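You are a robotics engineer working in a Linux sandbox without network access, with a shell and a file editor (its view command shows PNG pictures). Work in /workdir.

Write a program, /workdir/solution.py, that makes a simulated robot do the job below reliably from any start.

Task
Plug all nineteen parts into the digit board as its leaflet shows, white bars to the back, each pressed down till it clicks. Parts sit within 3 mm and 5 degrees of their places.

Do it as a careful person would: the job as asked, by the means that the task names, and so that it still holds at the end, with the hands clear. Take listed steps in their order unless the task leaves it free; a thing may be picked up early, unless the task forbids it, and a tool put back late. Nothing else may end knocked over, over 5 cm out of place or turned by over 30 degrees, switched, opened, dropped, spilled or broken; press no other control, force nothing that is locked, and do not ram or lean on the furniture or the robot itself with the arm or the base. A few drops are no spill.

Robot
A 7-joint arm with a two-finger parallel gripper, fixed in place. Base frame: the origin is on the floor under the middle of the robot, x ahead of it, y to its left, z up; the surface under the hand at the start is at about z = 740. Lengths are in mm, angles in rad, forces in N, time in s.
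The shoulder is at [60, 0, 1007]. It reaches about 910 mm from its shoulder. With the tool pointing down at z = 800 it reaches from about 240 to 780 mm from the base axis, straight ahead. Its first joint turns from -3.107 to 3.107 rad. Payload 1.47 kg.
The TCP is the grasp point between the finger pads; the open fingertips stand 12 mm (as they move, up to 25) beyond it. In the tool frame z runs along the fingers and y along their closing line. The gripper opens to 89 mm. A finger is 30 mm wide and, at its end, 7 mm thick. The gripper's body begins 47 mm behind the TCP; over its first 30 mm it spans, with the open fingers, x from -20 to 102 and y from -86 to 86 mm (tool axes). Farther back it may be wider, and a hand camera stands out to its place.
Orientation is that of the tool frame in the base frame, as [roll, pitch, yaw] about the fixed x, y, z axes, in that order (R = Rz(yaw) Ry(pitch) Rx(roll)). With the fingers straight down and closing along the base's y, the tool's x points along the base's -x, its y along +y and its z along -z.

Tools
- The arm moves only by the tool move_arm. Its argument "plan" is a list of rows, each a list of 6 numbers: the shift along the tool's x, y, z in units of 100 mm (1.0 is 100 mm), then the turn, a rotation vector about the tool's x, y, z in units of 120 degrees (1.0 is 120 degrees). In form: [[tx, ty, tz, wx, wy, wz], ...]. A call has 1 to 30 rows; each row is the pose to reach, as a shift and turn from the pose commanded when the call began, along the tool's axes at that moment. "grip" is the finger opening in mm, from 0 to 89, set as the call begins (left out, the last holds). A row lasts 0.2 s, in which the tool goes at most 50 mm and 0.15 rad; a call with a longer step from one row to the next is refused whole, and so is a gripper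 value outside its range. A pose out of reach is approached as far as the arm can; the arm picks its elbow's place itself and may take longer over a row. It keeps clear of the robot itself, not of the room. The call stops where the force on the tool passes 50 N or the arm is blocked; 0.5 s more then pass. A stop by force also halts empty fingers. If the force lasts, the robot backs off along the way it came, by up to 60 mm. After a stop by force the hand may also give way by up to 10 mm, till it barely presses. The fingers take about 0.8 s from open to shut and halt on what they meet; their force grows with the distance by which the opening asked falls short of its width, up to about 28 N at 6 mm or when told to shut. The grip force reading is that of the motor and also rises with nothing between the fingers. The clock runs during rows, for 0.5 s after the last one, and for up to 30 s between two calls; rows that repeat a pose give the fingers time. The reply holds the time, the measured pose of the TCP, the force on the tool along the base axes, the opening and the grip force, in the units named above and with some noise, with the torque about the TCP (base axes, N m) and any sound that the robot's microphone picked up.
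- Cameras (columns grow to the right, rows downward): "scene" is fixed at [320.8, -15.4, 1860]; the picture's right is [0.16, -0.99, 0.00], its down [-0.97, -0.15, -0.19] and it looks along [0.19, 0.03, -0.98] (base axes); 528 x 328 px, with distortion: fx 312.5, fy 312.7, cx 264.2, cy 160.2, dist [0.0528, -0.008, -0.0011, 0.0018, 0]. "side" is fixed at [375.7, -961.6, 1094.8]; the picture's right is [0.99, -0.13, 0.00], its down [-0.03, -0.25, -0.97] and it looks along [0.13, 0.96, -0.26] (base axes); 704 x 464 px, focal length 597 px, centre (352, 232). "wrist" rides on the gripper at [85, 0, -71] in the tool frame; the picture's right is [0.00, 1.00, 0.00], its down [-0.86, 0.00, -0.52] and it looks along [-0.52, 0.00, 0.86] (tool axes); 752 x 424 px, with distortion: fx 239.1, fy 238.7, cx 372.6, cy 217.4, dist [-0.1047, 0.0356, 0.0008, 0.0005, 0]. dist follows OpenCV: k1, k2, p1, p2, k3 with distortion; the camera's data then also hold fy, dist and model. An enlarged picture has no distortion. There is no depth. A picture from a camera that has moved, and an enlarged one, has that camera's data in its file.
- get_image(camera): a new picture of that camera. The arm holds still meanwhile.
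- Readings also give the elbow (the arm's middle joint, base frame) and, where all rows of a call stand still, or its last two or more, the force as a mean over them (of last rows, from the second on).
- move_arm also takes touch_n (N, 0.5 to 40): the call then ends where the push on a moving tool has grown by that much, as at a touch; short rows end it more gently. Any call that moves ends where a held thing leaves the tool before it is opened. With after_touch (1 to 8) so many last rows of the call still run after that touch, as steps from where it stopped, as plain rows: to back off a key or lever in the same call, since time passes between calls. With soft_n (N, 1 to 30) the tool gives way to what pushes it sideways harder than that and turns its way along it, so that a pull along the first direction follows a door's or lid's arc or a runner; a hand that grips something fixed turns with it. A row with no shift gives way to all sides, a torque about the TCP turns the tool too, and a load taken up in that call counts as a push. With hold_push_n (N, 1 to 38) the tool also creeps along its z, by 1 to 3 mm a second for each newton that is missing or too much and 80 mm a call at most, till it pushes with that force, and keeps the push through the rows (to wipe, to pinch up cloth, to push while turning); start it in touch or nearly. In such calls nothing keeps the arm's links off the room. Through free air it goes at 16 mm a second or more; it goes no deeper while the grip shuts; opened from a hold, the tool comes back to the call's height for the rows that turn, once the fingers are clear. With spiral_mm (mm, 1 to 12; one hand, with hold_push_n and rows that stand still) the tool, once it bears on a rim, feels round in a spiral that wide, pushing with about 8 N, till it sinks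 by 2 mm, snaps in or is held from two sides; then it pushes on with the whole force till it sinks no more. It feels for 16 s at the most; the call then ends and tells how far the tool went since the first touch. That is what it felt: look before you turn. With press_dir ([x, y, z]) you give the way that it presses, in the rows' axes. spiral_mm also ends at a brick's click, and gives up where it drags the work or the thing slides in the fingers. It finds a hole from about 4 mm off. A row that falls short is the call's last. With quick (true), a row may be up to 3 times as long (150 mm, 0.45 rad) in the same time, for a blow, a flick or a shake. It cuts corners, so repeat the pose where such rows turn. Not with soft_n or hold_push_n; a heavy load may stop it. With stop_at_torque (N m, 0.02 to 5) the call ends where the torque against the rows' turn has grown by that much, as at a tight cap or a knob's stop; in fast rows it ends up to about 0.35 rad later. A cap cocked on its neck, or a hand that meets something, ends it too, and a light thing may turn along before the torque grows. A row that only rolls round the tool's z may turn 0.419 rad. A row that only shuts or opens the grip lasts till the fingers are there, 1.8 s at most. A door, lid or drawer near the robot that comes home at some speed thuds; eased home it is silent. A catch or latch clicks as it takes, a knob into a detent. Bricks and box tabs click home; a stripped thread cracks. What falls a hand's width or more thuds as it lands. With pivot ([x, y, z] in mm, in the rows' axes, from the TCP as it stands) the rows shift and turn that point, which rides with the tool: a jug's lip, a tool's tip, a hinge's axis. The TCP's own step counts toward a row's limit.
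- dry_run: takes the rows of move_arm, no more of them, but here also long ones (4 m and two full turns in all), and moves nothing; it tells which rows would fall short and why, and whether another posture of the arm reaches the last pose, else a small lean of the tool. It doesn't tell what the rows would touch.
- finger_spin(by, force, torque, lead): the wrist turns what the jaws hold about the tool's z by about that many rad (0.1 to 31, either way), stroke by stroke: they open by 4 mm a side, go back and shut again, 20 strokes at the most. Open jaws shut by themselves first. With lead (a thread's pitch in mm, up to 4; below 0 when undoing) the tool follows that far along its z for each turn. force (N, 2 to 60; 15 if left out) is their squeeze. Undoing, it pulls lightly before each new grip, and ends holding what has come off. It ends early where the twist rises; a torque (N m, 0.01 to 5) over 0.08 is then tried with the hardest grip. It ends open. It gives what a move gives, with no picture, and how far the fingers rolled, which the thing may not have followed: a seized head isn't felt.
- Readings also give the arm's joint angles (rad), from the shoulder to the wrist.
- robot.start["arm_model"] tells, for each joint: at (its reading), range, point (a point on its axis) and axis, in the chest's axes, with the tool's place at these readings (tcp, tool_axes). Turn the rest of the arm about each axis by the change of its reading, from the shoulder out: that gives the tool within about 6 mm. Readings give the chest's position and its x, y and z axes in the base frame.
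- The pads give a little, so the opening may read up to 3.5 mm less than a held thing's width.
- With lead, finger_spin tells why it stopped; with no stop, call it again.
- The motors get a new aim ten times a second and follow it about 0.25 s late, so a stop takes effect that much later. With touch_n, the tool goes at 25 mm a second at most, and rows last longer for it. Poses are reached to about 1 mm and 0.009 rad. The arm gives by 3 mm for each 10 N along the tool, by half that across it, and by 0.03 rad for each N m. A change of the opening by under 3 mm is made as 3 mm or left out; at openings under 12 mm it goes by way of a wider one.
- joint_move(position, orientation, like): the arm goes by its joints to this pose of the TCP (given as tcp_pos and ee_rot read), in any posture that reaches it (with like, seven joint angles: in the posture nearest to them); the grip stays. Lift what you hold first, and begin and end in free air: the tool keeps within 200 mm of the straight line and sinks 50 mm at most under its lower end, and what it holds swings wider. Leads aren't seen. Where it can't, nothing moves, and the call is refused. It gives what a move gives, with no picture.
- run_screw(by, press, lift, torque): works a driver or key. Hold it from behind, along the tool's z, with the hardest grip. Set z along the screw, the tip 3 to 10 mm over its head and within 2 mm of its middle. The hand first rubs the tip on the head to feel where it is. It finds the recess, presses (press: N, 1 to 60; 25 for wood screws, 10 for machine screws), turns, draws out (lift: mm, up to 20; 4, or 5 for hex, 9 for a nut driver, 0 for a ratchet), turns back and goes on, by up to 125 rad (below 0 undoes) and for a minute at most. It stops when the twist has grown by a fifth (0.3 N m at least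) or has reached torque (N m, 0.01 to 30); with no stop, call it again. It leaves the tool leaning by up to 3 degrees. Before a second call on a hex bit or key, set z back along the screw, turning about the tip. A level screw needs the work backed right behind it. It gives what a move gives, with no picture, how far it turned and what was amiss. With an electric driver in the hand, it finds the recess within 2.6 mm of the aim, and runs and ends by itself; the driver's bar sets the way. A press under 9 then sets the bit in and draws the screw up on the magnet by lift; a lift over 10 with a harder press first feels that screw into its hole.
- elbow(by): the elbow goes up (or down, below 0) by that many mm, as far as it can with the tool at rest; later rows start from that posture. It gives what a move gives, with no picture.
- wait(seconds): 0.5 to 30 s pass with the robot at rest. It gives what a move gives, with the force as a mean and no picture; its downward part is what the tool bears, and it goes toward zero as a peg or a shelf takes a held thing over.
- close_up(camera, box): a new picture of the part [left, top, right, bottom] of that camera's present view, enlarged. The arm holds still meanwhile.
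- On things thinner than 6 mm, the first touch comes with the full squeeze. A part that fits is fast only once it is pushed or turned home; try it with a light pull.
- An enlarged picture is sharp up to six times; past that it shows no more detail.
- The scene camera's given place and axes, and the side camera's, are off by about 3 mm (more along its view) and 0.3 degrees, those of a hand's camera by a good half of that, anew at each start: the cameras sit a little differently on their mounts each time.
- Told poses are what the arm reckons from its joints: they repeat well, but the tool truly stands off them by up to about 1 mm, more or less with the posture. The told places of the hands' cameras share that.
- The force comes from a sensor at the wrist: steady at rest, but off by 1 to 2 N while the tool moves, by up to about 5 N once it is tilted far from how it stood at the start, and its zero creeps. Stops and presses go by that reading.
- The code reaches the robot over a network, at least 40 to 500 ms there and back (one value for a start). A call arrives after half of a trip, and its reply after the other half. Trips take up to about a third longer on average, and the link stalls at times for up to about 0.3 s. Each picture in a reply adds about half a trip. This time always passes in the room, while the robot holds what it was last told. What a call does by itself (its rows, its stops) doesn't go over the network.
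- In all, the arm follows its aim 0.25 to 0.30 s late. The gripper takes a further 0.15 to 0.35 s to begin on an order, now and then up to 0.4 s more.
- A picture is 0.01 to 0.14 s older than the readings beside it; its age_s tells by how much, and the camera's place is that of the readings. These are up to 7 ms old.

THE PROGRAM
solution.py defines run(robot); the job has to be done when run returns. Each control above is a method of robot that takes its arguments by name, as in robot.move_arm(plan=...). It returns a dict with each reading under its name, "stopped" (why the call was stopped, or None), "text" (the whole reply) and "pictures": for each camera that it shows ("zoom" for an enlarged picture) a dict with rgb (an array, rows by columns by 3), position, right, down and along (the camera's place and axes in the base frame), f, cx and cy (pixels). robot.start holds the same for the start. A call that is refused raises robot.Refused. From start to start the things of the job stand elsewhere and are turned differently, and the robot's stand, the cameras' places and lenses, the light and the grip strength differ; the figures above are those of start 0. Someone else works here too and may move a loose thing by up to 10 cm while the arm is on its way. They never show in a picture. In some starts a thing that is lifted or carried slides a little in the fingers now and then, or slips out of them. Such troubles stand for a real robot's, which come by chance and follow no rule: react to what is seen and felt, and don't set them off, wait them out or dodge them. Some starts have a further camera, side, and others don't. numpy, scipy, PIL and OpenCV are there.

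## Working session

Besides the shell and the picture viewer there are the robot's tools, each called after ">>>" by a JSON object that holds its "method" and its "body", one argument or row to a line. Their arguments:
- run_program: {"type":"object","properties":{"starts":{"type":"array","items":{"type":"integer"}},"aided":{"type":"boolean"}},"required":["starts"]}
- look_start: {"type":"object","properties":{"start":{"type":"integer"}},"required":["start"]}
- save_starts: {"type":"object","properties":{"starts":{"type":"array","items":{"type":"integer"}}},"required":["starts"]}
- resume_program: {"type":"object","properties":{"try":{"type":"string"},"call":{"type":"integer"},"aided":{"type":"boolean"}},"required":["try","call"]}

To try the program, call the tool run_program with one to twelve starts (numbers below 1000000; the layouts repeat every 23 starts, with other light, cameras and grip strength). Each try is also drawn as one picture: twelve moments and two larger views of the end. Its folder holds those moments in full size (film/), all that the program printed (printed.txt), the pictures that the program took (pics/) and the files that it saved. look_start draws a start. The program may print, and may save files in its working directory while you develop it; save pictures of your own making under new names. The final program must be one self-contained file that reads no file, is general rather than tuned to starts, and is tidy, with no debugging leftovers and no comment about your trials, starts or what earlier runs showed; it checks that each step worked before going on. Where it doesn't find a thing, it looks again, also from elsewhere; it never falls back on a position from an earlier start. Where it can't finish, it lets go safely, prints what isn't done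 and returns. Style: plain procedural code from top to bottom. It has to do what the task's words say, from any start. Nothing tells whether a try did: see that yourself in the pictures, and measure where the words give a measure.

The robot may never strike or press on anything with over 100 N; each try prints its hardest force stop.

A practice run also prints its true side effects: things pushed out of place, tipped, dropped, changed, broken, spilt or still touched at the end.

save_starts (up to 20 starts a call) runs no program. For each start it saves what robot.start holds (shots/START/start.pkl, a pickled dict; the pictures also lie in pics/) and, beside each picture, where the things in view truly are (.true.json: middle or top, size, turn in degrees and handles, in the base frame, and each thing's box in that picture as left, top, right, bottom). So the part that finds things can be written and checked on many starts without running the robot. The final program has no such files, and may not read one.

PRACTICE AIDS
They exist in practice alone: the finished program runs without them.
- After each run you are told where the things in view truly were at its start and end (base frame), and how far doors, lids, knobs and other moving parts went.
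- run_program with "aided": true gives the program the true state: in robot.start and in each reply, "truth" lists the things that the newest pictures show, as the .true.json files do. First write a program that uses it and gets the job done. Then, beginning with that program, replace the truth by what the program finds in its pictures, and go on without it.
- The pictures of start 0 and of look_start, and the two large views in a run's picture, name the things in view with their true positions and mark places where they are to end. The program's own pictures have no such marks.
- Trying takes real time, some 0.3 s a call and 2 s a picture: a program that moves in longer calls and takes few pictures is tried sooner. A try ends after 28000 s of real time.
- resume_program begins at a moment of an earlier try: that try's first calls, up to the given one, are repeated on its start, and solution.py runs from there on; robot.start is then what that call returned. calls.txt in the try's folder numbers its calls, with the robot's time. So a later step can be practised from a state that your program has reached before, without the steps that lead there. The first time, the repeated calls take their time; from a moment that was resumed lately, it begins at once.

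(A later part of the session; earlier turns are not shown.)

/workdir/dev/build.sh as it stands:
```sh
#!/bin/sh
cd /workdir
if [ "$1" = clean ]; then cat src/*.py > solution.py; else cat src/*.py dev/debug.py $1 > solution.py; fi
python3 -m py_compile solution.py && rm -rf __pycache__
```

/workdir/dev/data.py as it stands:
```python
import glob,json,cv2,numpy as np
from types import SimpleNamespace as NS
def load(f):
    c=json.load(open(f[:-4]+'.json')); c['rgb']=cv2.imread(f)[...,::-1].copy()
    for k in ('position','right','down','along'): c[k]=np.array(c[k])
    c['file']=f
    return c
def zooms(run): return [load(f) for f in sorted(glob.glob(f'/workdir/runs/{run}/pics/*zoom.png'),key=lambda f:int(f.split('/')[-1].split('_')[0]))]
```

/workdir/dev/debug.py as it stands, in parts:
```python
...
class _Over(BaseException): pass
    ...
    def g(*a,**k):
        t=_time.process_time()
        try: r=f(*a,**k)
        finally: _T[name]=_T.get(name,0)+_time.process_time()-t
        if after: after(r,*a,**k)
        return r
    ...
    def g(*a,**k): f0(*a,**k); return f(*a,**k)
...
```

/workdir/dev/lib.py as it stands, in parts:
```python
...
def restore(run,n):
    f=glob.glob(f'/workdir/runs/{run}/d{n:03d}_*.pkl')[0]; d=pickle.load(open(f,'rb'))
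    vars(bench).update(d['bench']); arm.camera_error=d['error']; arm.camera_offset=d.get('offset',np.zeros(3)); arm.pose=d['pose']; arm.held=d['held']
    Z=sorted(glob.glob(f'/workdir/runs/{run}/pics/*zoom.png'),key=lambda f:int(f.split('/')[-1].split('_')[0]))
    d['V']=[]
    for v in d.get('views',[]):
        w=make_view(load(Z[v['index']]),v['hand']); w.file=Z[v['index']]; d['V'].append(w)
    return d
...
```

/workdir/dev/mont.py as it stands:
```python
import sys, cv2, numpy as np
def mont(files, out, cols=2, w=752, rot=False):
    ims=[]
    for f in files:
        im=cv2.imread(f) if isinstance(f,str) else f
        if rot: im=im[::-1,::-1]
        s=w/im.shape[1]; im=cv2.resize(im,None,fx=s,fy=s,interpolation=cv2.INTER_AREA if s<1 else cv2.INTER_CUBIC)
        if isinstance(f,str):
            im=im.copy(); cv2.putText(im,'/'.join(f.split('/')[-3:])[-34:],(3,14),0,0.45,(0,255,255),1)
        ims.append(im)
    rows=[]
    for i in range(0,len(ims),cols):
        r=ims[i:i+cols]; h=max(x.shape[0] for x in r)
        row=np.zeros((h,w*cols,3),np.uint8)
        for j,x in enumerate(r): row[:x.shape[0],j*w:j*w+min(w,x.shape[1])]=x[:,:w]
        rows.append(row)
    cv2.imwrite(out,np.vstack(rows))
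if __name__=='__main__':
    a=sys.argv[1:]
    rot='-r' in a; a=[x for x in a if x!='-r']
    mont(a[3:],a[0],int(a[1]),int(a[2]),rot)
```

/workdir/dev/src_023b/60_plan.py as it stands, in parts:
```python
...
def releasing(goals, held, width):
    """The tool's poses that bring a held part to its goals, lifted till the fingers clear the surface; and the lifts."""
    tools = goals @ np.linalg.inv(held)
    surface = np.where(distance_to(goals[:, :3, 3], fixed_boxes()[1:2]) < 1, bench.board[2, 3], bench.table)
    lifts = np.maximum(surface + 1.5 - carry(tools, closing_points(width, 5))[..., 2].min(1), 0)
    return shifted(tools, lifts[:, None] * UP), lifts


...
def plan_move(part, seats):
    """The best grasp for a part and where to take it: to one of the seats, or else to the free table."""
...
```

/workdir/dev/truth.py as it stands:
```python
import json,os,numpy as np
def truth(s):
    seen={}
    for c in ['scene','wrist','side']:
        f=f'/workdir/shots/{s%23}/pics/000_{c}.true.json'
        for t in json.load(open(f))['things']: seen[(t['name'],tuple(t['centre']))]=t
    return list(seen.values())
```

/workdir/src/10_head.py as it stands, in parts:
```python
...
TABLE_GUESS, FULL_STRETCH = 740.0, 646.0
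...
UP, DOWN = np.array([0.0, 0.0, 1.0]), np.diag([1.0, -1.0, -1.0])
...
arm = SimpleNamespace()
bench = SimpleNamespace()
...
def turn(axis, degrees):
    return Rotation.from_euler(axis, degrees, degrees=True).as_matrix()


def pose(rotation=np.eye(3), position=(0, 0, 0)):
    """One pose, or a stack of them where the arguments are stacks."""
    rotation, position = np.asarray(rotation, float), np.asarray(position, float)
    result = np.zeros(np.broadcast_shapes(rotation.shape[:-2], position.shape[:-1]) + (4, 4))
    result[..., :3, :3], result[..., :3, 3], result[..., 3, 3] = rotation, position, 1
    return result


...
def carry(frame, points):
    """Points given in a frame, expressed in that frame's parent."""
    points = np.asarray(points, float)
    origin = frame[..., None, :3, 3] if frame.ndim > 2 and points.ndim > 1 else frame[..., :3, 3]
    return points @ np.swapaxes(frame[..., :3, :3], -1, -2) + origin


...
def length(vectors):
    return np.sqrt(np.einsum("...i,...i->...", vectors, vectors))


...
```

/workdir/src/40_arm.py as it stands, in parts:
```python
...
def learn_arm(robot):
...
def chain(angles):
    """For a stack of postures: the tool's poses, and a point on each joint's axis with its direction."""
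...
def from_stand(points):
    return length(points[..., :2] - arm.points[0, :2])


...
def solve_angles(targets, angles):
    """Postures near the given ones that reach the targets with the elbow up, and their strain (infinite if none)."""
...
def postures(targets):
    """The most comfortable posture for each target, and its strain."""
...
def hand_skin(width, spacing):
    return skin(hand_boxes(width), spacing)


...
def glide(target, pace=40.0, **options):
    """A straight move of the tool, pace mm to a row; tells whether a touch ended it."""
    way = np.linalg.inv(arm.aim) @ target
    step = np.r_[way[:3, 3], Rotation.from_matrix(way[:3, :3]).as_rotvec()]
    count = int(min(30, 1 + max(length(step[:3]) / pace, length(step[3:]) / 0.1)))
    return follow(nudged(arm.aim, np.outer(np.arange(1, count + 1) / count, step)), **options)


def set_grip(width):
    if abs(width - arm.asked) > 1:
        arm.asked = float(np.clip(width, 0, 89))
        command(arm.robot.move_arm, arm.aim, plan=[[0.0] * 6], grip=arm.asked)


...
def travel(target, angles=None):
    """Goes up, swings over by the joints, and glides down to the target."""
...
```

```bash
cd /workdir; rm -rf dev/src_025; cp -r src dev/src_025; for s in 46 47 48 49 50 52; do echo "## $s"; grep -h "^Trying\|^While" runs/025_start$s/printed.txt | sed 's/Trying again with the [a-z]* part//' | sort | uniq -c | sort -rn; echo "push $(grep -c '   push' runs/025_start$s/printed.txt) spiral $(grep -c '   spiral' runs/025_start$s/printed.txt) surveys $(grep -c ' survey' runs/025_start$s/printed.txt) stage $(grep -c ' stage' runs/025_start$s/printed.txt)"; done; python3 dev/log.py 025_start46 | cut -c1-420
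```

```text
## 46
     18 : a pose is out of reach.
      1 : the part isn't where it was.
push 1 spiral 1 surveys 2 stage 16
## 47
      3 : the part slipped.
      1 : the part isn't where it was.
push 3 spiral 0 surveys 4 stage 8
## 48
push 1 spiral 1 surveys 1 stage 9
## 49
push 1 spiral 0 surveys 1 stage 9
## 50
      2 : the part slipped.
push 1 spiral 1 surveys 3 stage 10
## 52
      1 : the part isn't where it was.
push 1 spiral 0 surveys 1 stage 11
##### 025_start46

board [591.19 9.23 765.34] 0.15 [1.07 -1.08 0.14] [0.52 0.3 -0.43] [146.69 140. 124.17]
survey d1 14 2 2 8 dis2.2 dec2.2 bei2.1 bei2.1 bei2.0 bei2.1 bei2.1 bei2.2 bei1.9 gre2.2 gre2.1 gre2.1 gre2.2 blu2.1 blu2.2 blu2.2 blu2.1 red2.3 bla2.
== display [0. -118.] t=57.1 call 40 pic 20 wall 186
close d2 2v display [652.3 -377.7 764.8] q2.09 up | plan d3 plug cost 1.2 (1.2) w62 o71.0 lean 10/10 over 0.0 | d4 held -0.8 -0.2 -0.9 r-0.1 q1.54/1.54 | d5 held 0.2 0.2 0.3 r0.1 q1.60/1.60 | press h0.9 25 -0.5 True
== decoder [-0. 22.] t=135.0 call 68 pic 25 wall 282
close d6 2v decoder [803.6 309.3 765.3] q2.13 up | plan d7 plug cost 2.5 (2.0) w58 o67.0 lean 35/35 over 0.1 | d8 held 0.2 -0.4 -0.2 r0.0 q1.82/1.82 | d9 held 0.2 0.3 0.8 r-0.0 q1.83/1.84 | press h0.6 25 -0.9 True
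== beige [84. -46.] t=188.8 call 98 pic 30 wall 368
close d10 2v beige [439.3 142.9 748.7] q2.19 up | plan d11 plug cost 3.4 (2.5) w32 o41.0 lean 34/55 over 7.0 | d12 held -0.7 -0.4 0.6 r1.5 q1.70/1.72 | d13 held -0.2 0.2 0.0 r0.3 q1.76/1.76 | press h0.6 25 -0.6 True
== beige [56. -46.] t=240.1 call 127 pic 35 wall 473
close d14 2v beige [729. -144.7 749.8] q2.07 up | plan d15 stage cost 6.8 (1.3) w32 o41.0 lean 13/15 over 12.5 [394. 302. 748.]
close d16 2v beige [391.3 310.3 748.3] q2.24 up | plan d17 plug cost 2.9 (1.7) w32 o41.0 lean 45/45 over 6.7 | d18 held 1.1 -0.5 0.3 r-0.0 q1.53/1.55 | d19 held 0.5 -0.3 0.2 r-0.0 q1.57/1.57 | press h0.7 25 -0.6 True
== beige [28. -46.] t=324.9 call 174 pic 43 wall 650
close d20 2v beige [439.2 -150.2 748.3] q2.17 up | plan d21 plug cost 4.6 (2.9) w32 o41.0 lean 35/55 over 8.1 | d22 held -0.7 0.7 0.7 r-0.1 q1.77/1.78 | d23 held 0.4 -0.1 0.4 r-1.3 q1.74/1.74 | press h0.6 25 -0.8 True
== beige [-0. -46.] t=374.1 call 203 pic 48 wall 741
close d24 2v beige [396.4 -85.2 748.3] q2.16 up | plan d25 plug cost 2.5 (1.5) w32 o41.0 lean 30/60 over 7.9 | d26 held -0.1 -0.4 0.1 r0.8 q1.65/1.65 | d27 held 0.1 0.0 0.3 r0.5 q1.61/1.61 | press h0.8 25 -0.7 True
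== beige [-28. -46.] t=422.9 call 232 pic 53 wall 835
close d28 2v beige [372.2 -161.3 748.3] q2.03 up
close d29 3v beige [372.3 -161.2 748.3] q2.10 up | plan d30 plug cost 3.3 (1.6) w32 o41.0 lean 30/60 over 7.9 | d31 held 0.2 0.4 0.0 r-0.9 q1.60/1.60 | d32 held 0.0 0.1 0.3 r-0.6 q1.60/1.61 | press h0.7 25 -0.5 True
== beige [-56. -46.] t=477.4 call 263 pic 59 wall 927
close d33 2v beige [733.5 -344.3 748.3] q2.23 up | plan d34 plug cost 4.7 (1.7) w32 o41.0 lean 30/60 over 7.9 | d35 held -0.3 0.8 0.5 r-1.1 q1.67/1.75 | d36 held 0.2 -0.1 0.8 r-0.7 q1.69/1.69 | press h0.5 25 -0.8 True
== beige [-84. -46.] t=527.2 call 292 pic 64 wall 993
close d37 2v beige [549.8 -172.6 766.2] q1.99 up
close d38 3v beige [549.9 -172.8 766.4] q1.99 up
close d39 4v beige [549.9 -172.8 766.4] q1.98 up | plan d40 stage cost 18.7 (0.9) w14 o23.0 lean 15/45 over 0.0 [380. -241. 753.]
close d41 2v beige [374.7 -246.6 748.3] q2.09 up | plan d42 plug cost 11.0 (2.2) w32 o41.0 lean 55/35 over 5.3
TRY beige part: a pose is out of reach.
close d43 2v beige [375.4 -248. 746.5] q2.15 up | plan d44 stage cost 16.5 (0.8) w32 o41.0 lean 1/0 over 9.5 [378. -238. 748.]
close d45 2v beige [375.7 -248.4 748.3] q2.17 up | plan d46 plug cost 11.1 (2.3) w32 o41.0 lean 55/35 over 5.3
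TRY beige part: a pose is out of reach.
close d47 2v beige [376. -247.6 748.3] q2.17 up | plan d48 plug cost 16.0 (7.2) w32 o41.0 lean 55/35 over 5.3
TRY beige part: a pose is out of reach.
close d49 2v beige [376.2 -172.4 748.3] q2.17 up | plan d50 stage cost 19.6 (0.6) w32 o41.0 lean 0/0 over 9.5 [374. -254. 748.]
close d51 2v beige [376.4 -246.5 748.3] q2.13 up | plan d52 plug cost 11.3 (2.5) w32 o41.0 lean 55/35 over 5.3
TRY beige part: a pose is out of reach.
close d53 2v beige [375.1 -174.9 748.3] q2.17 up | plan d54 stage cost 22.0 (1.1) w32 o41.0 lean 20/20 over 10.2 [372. -178. 748.]
close d55 2v beige [377. -170.7 748.3] q2.16 up | plan d56 plug cost 16.2 (7.4) w32 o41.0 lean 55/35 over 5.3
TRY beige part: a pose is out of reach.
close d57 2v beige [374.4 -174.1 748.3] q2.23 up | plan d58 plug cost 21.4 (12.6) w32 o41.0 lean 55/35 over 5.3
TRY beige part: a pose is out of reach.
close d59 2v beige [375.7 -97.9 748.3] q2.16 up | plan d60 stage cost 26.3 (1.1) w32 o41.0 lean 20/20 over 15.4 [372. -178. 748.]
close d61 2v beige [377.1 -171. 748.3] q2.20 up | plan d62 plug cost 21.2 (12.4) w32 o41.0 lean 55/35 over 5.3
TRY beige part: a pose is out of reach. | trace [353. -188. 866.]
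close d63 2v beige [376. -250.2 748.3] q2.20 up | plan d64 plug cost 16.1 (7.3) w32 o41.0 lean 55/35 over 5.3
TRY beige part: a pose is out of reach. | touch3 0.15
close d65 2v beige [376.3 -172.5 748.3] q2.11 up | plan d66 plug cost 26.4 (17.6) w32 o41.0 lean 55/35 over 5.3
TRY beige part: a pose is out of reach.
close d67 2v beige [377.1 -98.8 748.3] q2.16 up | plan d68 plug cost 21.3 (12.5) w32 o41.0 lean 55/35 over 5.3
TRY beige part: a pose is out of reach. | touch3 0.45
close d69 2v beige [375.6 -247.1 748.3] q2.12 up | plan d70 plug cost 21.3 (12.5) w32 o41.0 lean 55/35 over 5.3
TRY beige part: a pose is out of reach.
close d71 2v beige [376.6 -245.2 748.3] q1.96 up
close d72 3v beige [376.6 -245.5 748.3] q2.10 up | plan d73 plug cost 26.3 (17.5) w32 o41.0 lean 55/35 over 5.3
TRY beige part: a pose is out of reach.
close d74 2v beige [376.4 -244.1 748.3] q2.19 up | plan d75 plug cost 31.3 (22.5) w32 o41.0 lean 55/35 over 5.3
TRY beige part: a pose is out of reach. | trace [309. -212. 870.]
close d76 2v beige [377.5 -100.2 748.3] q2.10 up | plan d77 plug cost 26.3 (17.5) w32 o41.0 lean 55/35 over 5.3
TRY beige part: a pose is out of reach.
close d78 2v beige [375.9 -97.6 748.3] q2.20 up | plan d79 stage cost 35.9 (1.2) w32 o41.0 lean 25/25 over 17.0 [378. -88. 748.]
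close d80 2v beige [375.7 -98.3 748.3] q2.12 up | plan d81 plug cost 31.3 (22.5) w32 o41.0 lean 55/35 over 5.3
TRY beige part: a pose is out of reach.
close d82 2v beige [376.1 -246. 748.3] q2.21 up | plan d83 stage cost 36.0 (0.6) w32 o41.0 lean 0/0 over 11.0 [378. -238. 748.]
close d84 2v beige [375.6 -249.7 748.3] q1.95 up
close d85 3v beige [375.6 -249.8 748.3] q2.04 up
close d86 4v beige [375.6 -249.9 748.3] q2.04 up | plan d87 plug cost 36.1 (27.3) w32 o41.0 lean 55/35 over 5.3
TRY beige part: a pose is out of reach.
close d88 2v beige [376.7 -248.7 748.3] q2.18 up | plan d89 stage cost 38.8 (1.1) w32 o41.0 lean 20/20 over 10.2 [378. -238. 748.] | touch3 0.24
close d90 2v beige [376.3 -247.4 748.3] q2.06 up | plan d91 stage cost 40.9 (1.3) w32 o41.0 lean 25/25 over 17.0 [380. -164. 748.]
close d92 2v beige [375.7 -173.3 748.3] q2.18 up | plan d93 stage cost 41.1 (1.6) w32 o41.0 lean 40/40 over 12.3 [372. -178. 748.] | touch3 0.24
close d94 2v beige [376.9 -171.1 748.3] q1.92 up
close d95 3v beige [377. -171.1 748.3] q2.05 up
close d96 4v beige [376.8 -171. 748.3] q2.07 up | plan d97 plug cost 36.2 (27.4) w32 o41.0 lean 55/35 over 5.3
TRY beige part: a pose is out of reach.
close d98 2v beige [377.6 -169.2 748.3] q2.17 up | plan d99 plug cost 41.2 (32.4) w32 o41.0 lean 55/35 over 5.3
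TRY beige part: a pose is out of reach.
close d100 2v beige [374.7 -99.1 748.3] q1.99 up
close d101 3v beige [374.7 -99.2 748.3] q2.06 up | plan d102 plug cost 32.1 (23.1) w32 o41.0 lean 60/30 over 2.6 | d103 held 0.0 -0.5 0.2 r-0.0 q1.74/1.74 | touch6 10.64 | push 8 -0.2 [-0.9, -0.8, 7.8] 32.0 False | STOP stopped in row 8: it sank and bears again, or is held from two sides; the commanded pose i [485.2, -35.7, 793.7] [0.6, -0.7, 0.6] | spiral 8 -12.6 [0.6, -0.7, 0.6] 32.0 False | d104 held -0.1 0.9 0.3 
== green [63. 84.] t=1801.5 call 865 pic 161 wall 2869
close d105 2v green [372.7 39.8 750.3] q2.21 up | plan d106 plug cost 3.4 (1.5) w32 o41.0 lean 35/55 over 4.4 | d107 held -0.8 0.8 1.1 r0.0 q1.51/1.51 | d108 held -0.2 0.1 0.8 r0.0 q1.74/1.74 | press h0.7 25 -0.5 True
== green [21. 84.] t=1850.7 call 894 pic 166 wall 2942
close d109 2v green [721.7 124.1 750.3] q2.21 up | plan d110 stage cost 10.4 (5.5) w43 o51.0 lean 10/10 over 99.0 [372. -163. 750.]
close d111 2v green [358.9 166.6 750.3] q2.23 up | plan d112 plug cost 2.4 (1.3) w32 o41.0 lean 40/50 over 6.4
TRY green part: the part isn't where it was.
close d113 2v green None
close d114 2v green [812.4 -279.4 750.3] q2.27 up | plan d115 plug cost 3.4 (1.5) w32 o41.0 lean 35/55 over 4.4 | d116 held -1.4 1.4 0.4 r0.0 q1.62/1.62 | d117 held 0.6 -0.8 0.2 r0.0 q1.71/1.71 | press h0.6 25 -0.6 True
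== green [-21. 84.] t=1966.1 call 956 pic 179 wall 3119
close d118 2v green [376.6 -155.9 750.3] q1.99 up
close d119 3v green [376.7 -155.8 750.3] q2.06 up | plan d120 plug cost 1.9 (1.5) w32 o41.0 lean 30/60 over 2.2 | trace [547. 93. 852.] | d121 held 0.3 -0.6 0.6 r1.1 q1.69/1.69 | d122 held -0.1 -0.0 0.5 r0.5 q1.75/1.75 | press h0.6 25 -0.7 True
== green [-63. 84.] t=2021.8 call 987 pic 185 wall 3200
survey d123 14 2 2 6 blu2.1 blu2.2 blu2.2 blu2.1 red2.2 bla2.0 gre2.2
close d124 2v green [421.4 190.3 750.3] q2.10 up | plan d125 plug cost 3.4 (1.5) w32 o41.0 lean 30/60 over 2.2 | d126 held 0.7 -1.0 1.0 r1.2 q1.66/1.66 | d127 held -0.3 0.5 0.3 r0.5 q1.77/1.77 | press h0.9 25 -0.6 True
== blue [63. 138.] t=2119.7 call 1044 pic 204 wall 3355
close d128 2v blue [431.1 6.9 748.3] q2.21 up | plan d129 stage cost 6.6 (0.7) w32 o41.0 lean 5/5 over 9.7 [390. 76. 748.]
close d130 2v blue [331.9 241. 748.3] q2.19 up | plan d131 plug cost 3.3 (1.7) w32 o41.0 lean 45/45 over 6.7 | d132 held 1.4 -0.5 0.2 r-0.0 q1.45/1.45 | d133 held -0.1 -0.0 0.1 r-0.0 q1.49/1.49 | press h0.8 25 -0.9 True
== blue [21. 138.] t=2205.5 call 1091 pic 212 wall 3467
close d134 2v blue [719.4 183.7 748.3] q2.23 up | plan d135 stage cost 12.9 (7.1) w43 o51.0 lean 0/0 over 99.0 [378. 257. 748.]
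close d136 2v blue [377. 265.9 748.3] q2.19 up | plan d137 plug cost 3.3 (1.7) w32 o41.0 lean 45/45 over 6.7 | d138 held 1.1 -0.7 0.2 r-0.0 q1.51/1.51 | d139 held 0.5 0.1 0.1 r-0.0 q1.57/1.57 | press h0.7 25 -0.7 True
== blue [-21. 138.] t=2292.8 call 1138 pic 220 wall 3587
close d140 2v blue [734.3 65.5 748.3] q2.22 up | plan d141 stage cost 6.5 (0.7) w32 o41.0 lean 5/5 over 11.2 [392. 181. 748.]
close d142 2v blue [391. 191.3 748.3] q2.12 up | plan d143 plug cost 3.3 (1.7) w32 o41.0 lean 45/45 over 6.7 | d144 held 1.5 -0.9 0.0 r-0.0 q1.45/1.45 | d145 held 0.2 0.6 0.1 r-0.0 q1.53/1.53 | press h0.8 25 -0.7 True
== blue [-63. 138.] t=2375.5 call 1185 pic 228 wall 3686
close d146 2v blue [392.1 85.8 748.3] q2.25 up | plan d147 plug cost 3.1 (1.7) w32 o41.0 lean 45/45 over 6.7 | trace [505. 147. 850.] | d148 held 2.0 -0.6 0.3 r0.0 q1.47/1.47 | d149 held -0.3 0.1 0.1 r-0.0 q1.54/1.54 | press h0.7 25 -0.6 True
== red [72. 22.] t=2423.6 call 1214 pic 233 wall 3739
close d150 2v red [753.7 -207.4 747.3] q2.19 up | plan d151 stage cost 6.8 (1.0) w30 o39.0 lean 15/15 over 11.3 [378. -237. 747.]
close d152 2v red [375.8 -248.3 747.3] q1.94 up
close d153 3v red [375.9 -248.9 747.3] q2.22 up | plan d154 plug cost 3.2 (2.0) w30 o39.0 lean 45/45 over 6.8 | d155 held -0.6 0.8 0.1 r-0.0 q1.47/1.47 | d156 held -0.2 -0.1 0.1 r0.0 q1.53/1.53 | press h0.6 25 -0.7 True
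== black [-72. 22.] t=2507.1 call 1263 pic 242 wall 3845
close d157 2v black [544.8 -364.5 747.3] q2.19 up | plan d158 plug cost 7.8 (2.4) w30 o39.0 lean 55/35 over 5.1 | d159 held -0.7 -0.7 1.1 r-0.0 q1.73/1.73 | d160 held -0.1 0.1 -0.8 r-0.0 q1.44/1.44 | press h0.8 25 -0.9 True
== check 19
END 19 {'calls': 1047, 'pics': 249, 'n': 160, 't': 2573.8, 'seated': np.float64(812.3055135056163)} {'viewpoints': 13, 'travel': 26, 'photograph': 5, 'find_board': 3, 'read_survey': 45, 'read_close_ups': 50, 'plan_move': 348, 'measure_held': 11} wall 3930.9422323703766 rss 540
```

```bash
cd /workdir; export OMP_NUM_THREADS=1; cat > dev/p8.py <<'E'
from lib import *
run,n='025_start46',42
s=int(run.split('start')[1])%23
learn_arm(SimpleNamespace(start=pickle.load(open(f'/workdir/shots/{s}/start.pkl','rb'))))
d=restore(run,n); part=[p for p in bench.parts if np.allclose(p.frame,d['part'].frame)][0]
m=plan_move(part,d['seats']); g=m.grasp
(tool,),(lift,)=releasing(m.goal[None],g.held,g.width)
print(run,n,m.cost,m.plugs,tool[:3,3],tool[:3,2],tool[:3,0],lift)
for lean in (15,25,35,45,60):
  for flip in (0,180):
    R=turn('y',-lean)@turn('z',flip)@DOWN
    if R[0,2]<0: R=turn('y',lean)@turn('z',flip)@DOWN
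    for h in (0,30,55):
        t=pose(R,tool[:3,3]+h*UP); a,st=postures(t[None]); 
        seed=np.array([[-.07,.3,0,2.8,0,-.7,0 if flip==180 else 2.9]]); a2,st2=solve_angles(t[None],seed)
        fr,pts,_=chain(a2)
        print('  ',lean,R[:,0],h,a[0],st,'|',a2[0],st2,length(pts[0,5]-arm.points[1]).round(),from_stand(carry(fr,hand_skin(50,300))).min().round(),length(fr[0,:3,3]-t[:3,3]).round(1))
print(arm.points,arm.wrist)
E
python3 dev/p8.py; grep -h "REFUSED" runs/02[345]_*/printed.txt | python3 -c "
import sys,re
import numpy as np
R=[]
for l in sys.stdin:
    m=re.findall(r'\[([^\]]*)\]',l); a=np.array(m[1].split(),float); b=np.array(m[3].split(),float); R.append((a[3],b[3],a[5],a[4]))
R=np.array(R); print(len(R)); print(np.sort(R[:,0]))
"
```

```text
025_start46 42 11.087213468017152 True [485.68 -36.79 795.52] [ 0.57  0.   -0.82] [-0.82 -0.   -0.57] 5.265834458659469
   15 [0.97 0.   0.26] 0 [-0.08  0.09 -0.    2.63  0.12  0.17 -0.19] [0.03] | [-0.04  0.37 -0.1   2.06 -2.9  -0.46  2.88] [inf] 439.0 319.0 14.2
   15 [0.97 0.   0.26] 30 [-0.08 -0.01 -0.    2.62  0.08  0.27 -0.16] [0.02] | [-0.04  0.31 -0.09  2.04 -2.9  -0.53  2.9 ] [inf] 444.0 320.0 22.2
   15 [0.97 0.   0.26] 55 [-0.09 -0.08 -0.    2.6   0.07  0.36 -0.15] [0.02] | [-0.04  0.27 -0.09  2.02 -2.9  -0.6   2.9 ] [inf] 450.0 320.0 28.4
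   15 [-0.97  0.   -0.26] 0 [-0.07  0.09 -0.    2.63  0.12  0.17  2.9 ] [inf] | [-0.22  0.37  0.15  2.05  2.9  -0.46 -0.03] [inf] 441.0 302.0 29.5
   15 [-0.97  0.   -0.26] 30 [-0.09 -0.01  0.    2.62  0.08  0.27  2.9 ] [inf] | [-0.2   0.32  0.12  2.03  2.9  -0.54 -0.08] [inf] 447.0 305.0 41.0
   15 [-0.97  0.   -0.26] 55 [-0.1  -0.08  0.01  2.6   0.07  0.36  2.9 ] [inf] | [-0.18  0.27  0.09  2.    2.9  -0.61 -0.1 ] [inf] 453.0 307.0 48.2
   25 [0.91 0.   0.42] 0 [ 0.03  0.14  0.09  2.59  1.36 -0.06 -1.26] [0.45] | [-0.46  0.14  0.16  2.67 -0.92 -0.13  0.63] [0.5] 278.0 271.0 0.2
   25 [0.91 0.   0.42] 30 [ 0.03 -0.01 -0.02  2.72  0.55 -0.01 -0.54] [0.65] | [-0.1   0.19 -0.09  2.24 -2.82 -0.3   2.67] [4.66] 396.0 271.0 0.0
   25 [0.91 0.   0.42] 55 [-0.04 -0.11 -0.01  2.74  0.27  0.08 -0.31] [0.72] | [-0.12  0.14 -0.05  2.21 -2.9  -0.37  2.81] [inf] 403.0 273.0 5.1
   25 [-0.91  0.   -0.42] 0 [ 0.03  0.14  0.09  2.59  1.36 -0.06  1.88] [0.45] | [ 0.09  0.14  0.03  2.58  1.38 -0.05  1.87] [0.34] 303.0 271.0 0.0
   25 [-0.91  0.   -0.42] 30 [ 0.03 -0.01 -0.02  2.72  0.55 -0.01  2.6 ] [0.64] | [ 0.03 -0.01 -0.02  2.72  0.55 -0.01  2.6 ] [0.64] 263.0 271.0 0.0
   25 [-0.91  0.   -0.42] 55 [-0.05 -0.11 -0.    2.74  0.27  0.08  2.83] [1.23] | [-0.11 -0.11  0.06  2.73  0.31  0.08  2.8 ] [1.25] 259.0 271.0 0.0
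   35 [0.82 0.   0.57] 0 [-0.31  0.19  0.15  2.83 -0.15 -0.49 -0.02] [2.32] | [-0.15  0.19 -0.04  2.83 -0.24 -0.49  0.06] [2.06] 232.0 232.0 0.0
   35 [0.82 0.   0.57] 30 [-0.23  0.05  0.02  2.84 -0.34 -0.37  0.14] [2.21] | [-0.19  0.05 -0.03  2.84 -0.35 -0.37  0.15] [2.22] 229.0 232.0 0.0
   35 [0.82 0.   0.57] 55 [-0.26 -0.05 -0.03  2.81 -0.65 -0.27  0.4 ] [1.9] | [-0.27 -0.05 -0.02  2.81 -0.66 -0.27  0.4 ] [1.88] 236.0 232.0 0.0
   35 [-0.82  0.   -0.57] 0 [-0.06  0.15  0.02  2.43  2.79  0.06  0.31] [4.34] | [-0.27  0.19  0.1   2.83 -0.17 -0.49  2.9 ] [inf] 231.0 225.0 0.0
   35 [-0.82  0.   -0.57] 30 [ 0.    0.07  0.02  2.45  2.56 -0.02  0.59] [3.22] | [-0.27  0.05  0.06  2.84 -0.33 -0.37  2.9 ] [inf] 228.0 222.0 0.0
   35 [-0.82  0.   -0.57] 55 [ 0.18 -0.02 -0.09  2.51  2.15 -0.07  1.06] [2.13] | [-0.19 -0.05 -0.09  2.82 -0.61 -0.27  2.9 ] [inf] 234.0 219.0 0.2
   45 [0.71 0.   0.71] 0 [-0.04  0.36 -0.15  2.87 -0.21 -0.87  0.05] [3.36] | [-0.14  0.35 -0.04  2.87 -0.18 -0.87 -0.  ] [3.51] 220.0 199.0 0.0
   45 [0.71 0.   0.71] 30 [ 0.    0.2  -0.2   2.9  -0.25 -0.75  0.07] [9.05] | [-0.16  0.19 -0.03  2.9  -0.21 -0.74  0.02] [9.14] 210.0 199.0 0.0
   45 [0.71 0.   0.71] 55 [-0.13 -0.06  0.07  2.55  2.83  0.14 -2.87] [5.96] | [-0.18  0.06 -0.03  2.92 -0.25 -0.63  0.06] [inf] 205.0 199.0 0.0
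   45 [-0.71  0.   -0.71] 0 [-0.1   0.35 -0.09  2.87 -0.19 -0.87  2.9 ] [inf] | [-0.26  0.35  0.09  2.87 -0.14 -0.86  2.9 ] [inf] 220.0 194.0 0.0
   45 [-0.71  0.   -0.71] 30 [-0.14  0.01  0.07  2.56  2.9   0.22  0.18] [5.69] | [-0.25  0.19  0.07  2.9  -0.18 -0.74  2.9 ] [inf] 210.0 193.0 0.0
   45 [-0.71  0.   -0.71] 55 [-0.13 -0.06  0.07  2.55  2.83  0.14  0.27] [5.31] | [-0.25  0.06  0.04  2.92 -0.24 -0.62  2.9 ] [inf] 205.0 192.0 0.0
   60 [0.5  0.   0.87] 0 [-0.18  0.68 -0.    2.82 -0.16 -1.41 -0.06] [2.73] | [-0.13  0.69 -0.05  2.82 -0.16 -1.41 -0.03] [2.85] 235.0 163.0 0.0
   60 [0.5  0.   0.87] 30 [-0.05  0.53 -0.14  2.88 -0.19 -1.32  0.02] [5.73] | [-0.14  0.53 -0.05  2.88 -0.18 -1.31 -0.03] [5.87] 216.0 163.0 0.0
   60 [0.5  0.   0.87] 55 [-0.04  0.39 -0.16  2.92 -0.21 -1.22  0.03] [inf] | [-0.15  0.39 -0.04  2.93 -0.19 -1.22 -0.02] [inf] 203.0 163.0 0.0
   60 [-0.5   0.   -0.87] 0 [-0.13  0.68 -0.05  2.82 -0.16 -1.41  2.9 ] [inf] | [-0.28  0.69  0.1   2.82 -0.15 -1.4   2.9 ] [inf] 234.0 161.0 0.0
   60 [-0.5   0.   -0.87] 30 [-0.11  0.53 -0.08  2.88 -0.18 -1.32  2.9 ] [inf] | [-0.27  0.53  0.09  2.88 -0.15 -1.3   2.9 ] [inf] 215.0 160.0 0.0
   60 [-0.5   0.   -0.87] 55 [-0.08  0.39 -0.12  2.92 -0.2  -1.22  2.9 ] [inf] | [-0.27  0.39  0.08  2.93 -0.17 -1.21  2.9 ] [inf] 202.0 160.0 0.0
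[[  60.1     0.02 1007.  ]
 [  60.1     0.02 1007.  ]
 [  -2.92   48.   1289.1 ]
 [  36.59   16.31 1303.3 ]
 [ 310.18 -202.08 1330.4 ]
 [ 310.18 -202.08 1330.4 ]
 [ 369.6  -249.35 1233.3 ]] [  59.42   47.48 -246.84]
111
[1.61 1.79 1.79 1.85 1.85 1.89 1.9  1.96 2.05 2.08 2.15 2.18 2.19 2.21
 2.21 2.21 2.26 2.28 2.29 2.29 2.31 2.31 2.32 2.33 2.34 2.38 2.39 2.39
 2.4  2.4  2.42 2.42 2.44 2.47 2.48 2.48 2.48 2.5  2.5  2.5  2.5  2.5
 2.5  2.52 2.52 2.54 2.54 2.54 2.55 2.55 2.57 2.57 2.58 2.58 2.6  2.61
 2.61 2.61 2.62 2.62 2.63 2.63 2.63 2.64 2.64 2.65 2.65 2.65 2.65 2.65
 2.66 2.67 2.67 2.67 2.67 2.67 2.67 2.68 2.68 2.68 2.68 2.68 2.68 2.68
 2.69 2.69 2.69 2.69 2.69 2.71 2.71 2.71 2.73 2.73 2.73 2.73 2.74 2.75
 2.75 2.75 2.76 2.82 2.85 2.85 2.86 2.86 2.86 2.86 2.87 2.88 2.9 ]
```

```bash
cd /workdir; export OMP_NUM_THREADS=1; cat > dev/x4.py <<'E'

def run(robot):
    vars(bench).update(table=TABLE_GUESS, leaflets=[], racks=[], plugged=[], parts=[], clutter=[], stale=True)
    learn_arm(robot)
    set_grip(32)
    for y in (-37,0):
      for lean in (45,60):
        R=turn('y',-lean)@DOWN
        if R[0,2]<0: R=turn('y',lean)@DOWN
        print('#####',y,lean,R[:,0],R[:,2])
        try:
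            travel(pose(R,(560,y,860)))
            for x,z in ((520,860),(500,860),(490,860),(480,860),(470,860),(460,860),(450,860),(440,860)):
                t=pose(R,(x,y,z)); way=np.linalg.inv(arm.aim)@t
                print(robot.dry_run(plan=[[*(way[:3,3]/100),0,0,0]])['text'].replace('\n',' / ')[:200])
                glide(t,10)
                fr,pts,_=chain(arm.angles[None])
                print('  at',x,z,arm.pose[:3,3],arm.angles,length(pts[0,5]-arm.points[1]).round(),from_stand(carry(fr,hand_skin(50,300))).min().round())
        except Setback as e: print(e)
        try: glide(pose(R,(560,y,860)),20)
        except Setback as e: print(e)
E
sh dev/build.sh dev/x4.py
```

```text
(no output)
```

>>> {"method": "run_program", "body": {
  "starts": [46]
}}

```text
start 46: the program ran to its end; ended at 63 s after 73 calls; force stops 0; side effects: none; picture: runs/026_start46/film.png
truly, at the start (base frame, mm): decoder block middle [803.0, 309.0, 760.0], turned -164.0 degrees; display block middle [652.0, -377.0, 760.0], turned -4.0 degrees; beige resistor block middle [439.0, 148.0, 748.0], turned -7.0 degrees; beige resistor block middle [392.0, -80.0, 747.0], turned 48.0 degrees; beige resistor block middle [443.0, -147.0, 747.0], turned -79.0 degrees; beige resistor block middle [735.0, -348.0, 747.0], turned -162.0 degrees; beige resistor block middle [723.0, -145.0, 751.0], turned 100.0 degrees; beige resistor block middle [549.0, -172.0, 761.0], turned -90.0 degrees; beige resistor block middle [369.0, -155.0, 747.0], turned 25.0 degrees; green button block middle [372.0, 37.0, 749.0], turned -165.0 degrees; blue resistor block middle [435.0, 5.0, 747.0], turned -120.0 degrees; green button block middle [720.0, 129.0, 749.0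], turned 6.0 degrees; blue resistor block middle [720.0, 180.0, 747.0], turned -160.0 degrees; green button block middle [359.0, 164.0, 749.0], turned -152.0 degrees; blue resistor block middle [737.0, 63.0, 747.0], turned -132.0 degrees; green button block middle [816.0, -278.0, 749.0], turned -91.0 degrees
truly, at the end (base frame, mm): decoder block middle [803.0, 309.0, 760.0], turned -164.0 degrees; display block middle [652.0, -377.0, 760.0], turned -4.0 degrees; beige resistor block middle [439.0, 148.0, 748.0], turned -7.0 degrees; beige resistor block middle [392.0, -80.0, 747.0], turned 48.0 degrees; beige resistor block middle [443.0, -147.0, 747.0], turned -79.0 degrees; beige resistor block middle [735.0, -348.0, 747.0], turned -162.0 degrees; beige resistor block middle [723.0, -145.0, 751.0], turned 100.0 degrees; beige resistor block middle [549.0, -172.0, 761.0], turned -90.0 degrees; beige resistor block middle [369.0, -155.0, 747.0], turned 25.0 degrees; green button block middle [372.0, 37.0, 749.0], turned -165.0 degrees; blue resistor block middle [435.0, 5.0, 747.0], turned -120.0 degrees; green button block middle [720.0, 129.0, 749.0], turned 6.0 degrees; blue resistor block middle [720.0, 180.0, 747.0], turned -160.0 degrees; green button block middle [359.0, 164.0, 749.0], turned -152.0 degrees; blue resistor block middle [737.0, 63.0, 747.0], turned -132.0 degrees; green button block middle [816.0, -278.0, 749.0], turned -91.0 degrees
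0.1 -36.9 860.4] [-0.17  0.33 -0.02  2.93 -0.19 -1.17 -0.02] 202.0 167.0
every row is in reach
  at 480 860 [479.7 -37.1 860. ] [-0.18  0.33 -0.03  2.96 -0.19 -1.19 -0.02] 193.0 157.0
every row is in reach
  at 470 860 [469.9 -37.4 859.8] [-0.18  0.33 -0.03  2.99 -0.2  -1.22 -0.03] 185.0 147.0
every row is in reach
  at 460 860 [460.4 -36.7 860.1] [-0.18  0.32 -0.04  3.01 -0.21 -1.24 -0.03] 177.0 138.0
every row is in reach
  at 450 860 [449.8 -37.  860.1] [-0.19  0.32 -0.04  3.04 -0.22 -1.27 -0.04] 168.0 127.0
every row is in reach
  at 440 860 [440.2 -37.1 860.4] [-0.2   0.32 -0.05  3.07 -0.23 -1.29 -0.05] 160.0 118.0
##### 0 45 [0.71 0.   0.71] [ 0.71  0.   -0.71]
every row is in reach
  at 520 860 [520.1   0.2 860.3] [-0.03  0.08  0.04  2.83  0.01 -0.55 -0.01] 233.0 237.0
every row is in reach
  at 500 860 [500.3   0.1 860.3] [-0.04  0.04  0.04  2.89 -0.   -0.57 -0.  ] 213.0 218.0
every row is in reach
  at 490 860 [490.    0.3 860. ] [-0.04  0.01  0.04  2.92  0.   -0.58 -0.  ] 203.0 208.0
every row is in reach
  at 480 860 [479.9  -0.1 859.8] [-0.04 -0.01  0.03  2.96 -0.01 -0.59  0.  ] 193.0 198.0
every row is in reach
  at 470 860 [470.   -0.2 860.1] [-0.04 -0.04  0.03  2.99 -0.01 -0.6   0.  ] 184.0 189.0
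every row is in reach
  at 460 860 [460.1  -0.1 860.2] [-0.04 -0.07  0.04  3.02 -0.01 -0.61  0.  ] 174.0 179.0
every row is in reach
  at 450 860 [449.9  -0.2 860. ] [-0.04 -0.09  0.03  3.06 -0.01 -0.61  0.01] 163.0 169.0
every row is in reach
  at 440 860 [440.2  -0.1 860.2] [-0.04 -0.12  0.03  3.09 -0.01 -0.62  0.01] 154.0 159.0
##### 0 60 [0.5  0.   0.87] [ 0.87  0.   -0.5 ]
every row is in reach
  at 520 860 [520.2  -0.1 860.2] [-0.03  0.35  0.03  2.85  0.   -1.1  -0.01] 226.0 202.0
every row is in reach
  at 500 860 [499.2   0.3 860.5] [-0.03  0.33  0.03  2.91  0.   -1.15 -0.01] 208.0 183.0
every row is in reach
  at 490 860 [490.1   0.5 860.5] [-0.03  0.33  0.03  2.94  0.   -1.17 -0.01] 200.0 174.0
every row is in reach
  at 480 860 [480.   -0.4 860.2] [-0.03  0.32  0.03  2.97  0.   -1.2  -0.01] 190.0 163.0
every row is in reach
  at 470 860 [470.   -0.3 860.3] [-0.03  0.32  0.03  3.   -0.   -1.22 -0.01] 182.0 154.0
every row is in reach
  at 460 860 [459.6   0.4 860.4] [-0.03  0.32  0.03  3.03  0.   -1.25 -0.01] 173.0 144.0
every row is in reach
  at 450 860 [450.2   0.  860. ] [-0.03  0.32  0.03  3.05 -0.   -1.28 -0.01] 165.0 135.0
every row is in reach
  at 440 860 [439.3  -0.  860.2] [-0.03  0.32  0.03  3.09 -0.   -1.31 -0.01] 155.0 125.0
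```

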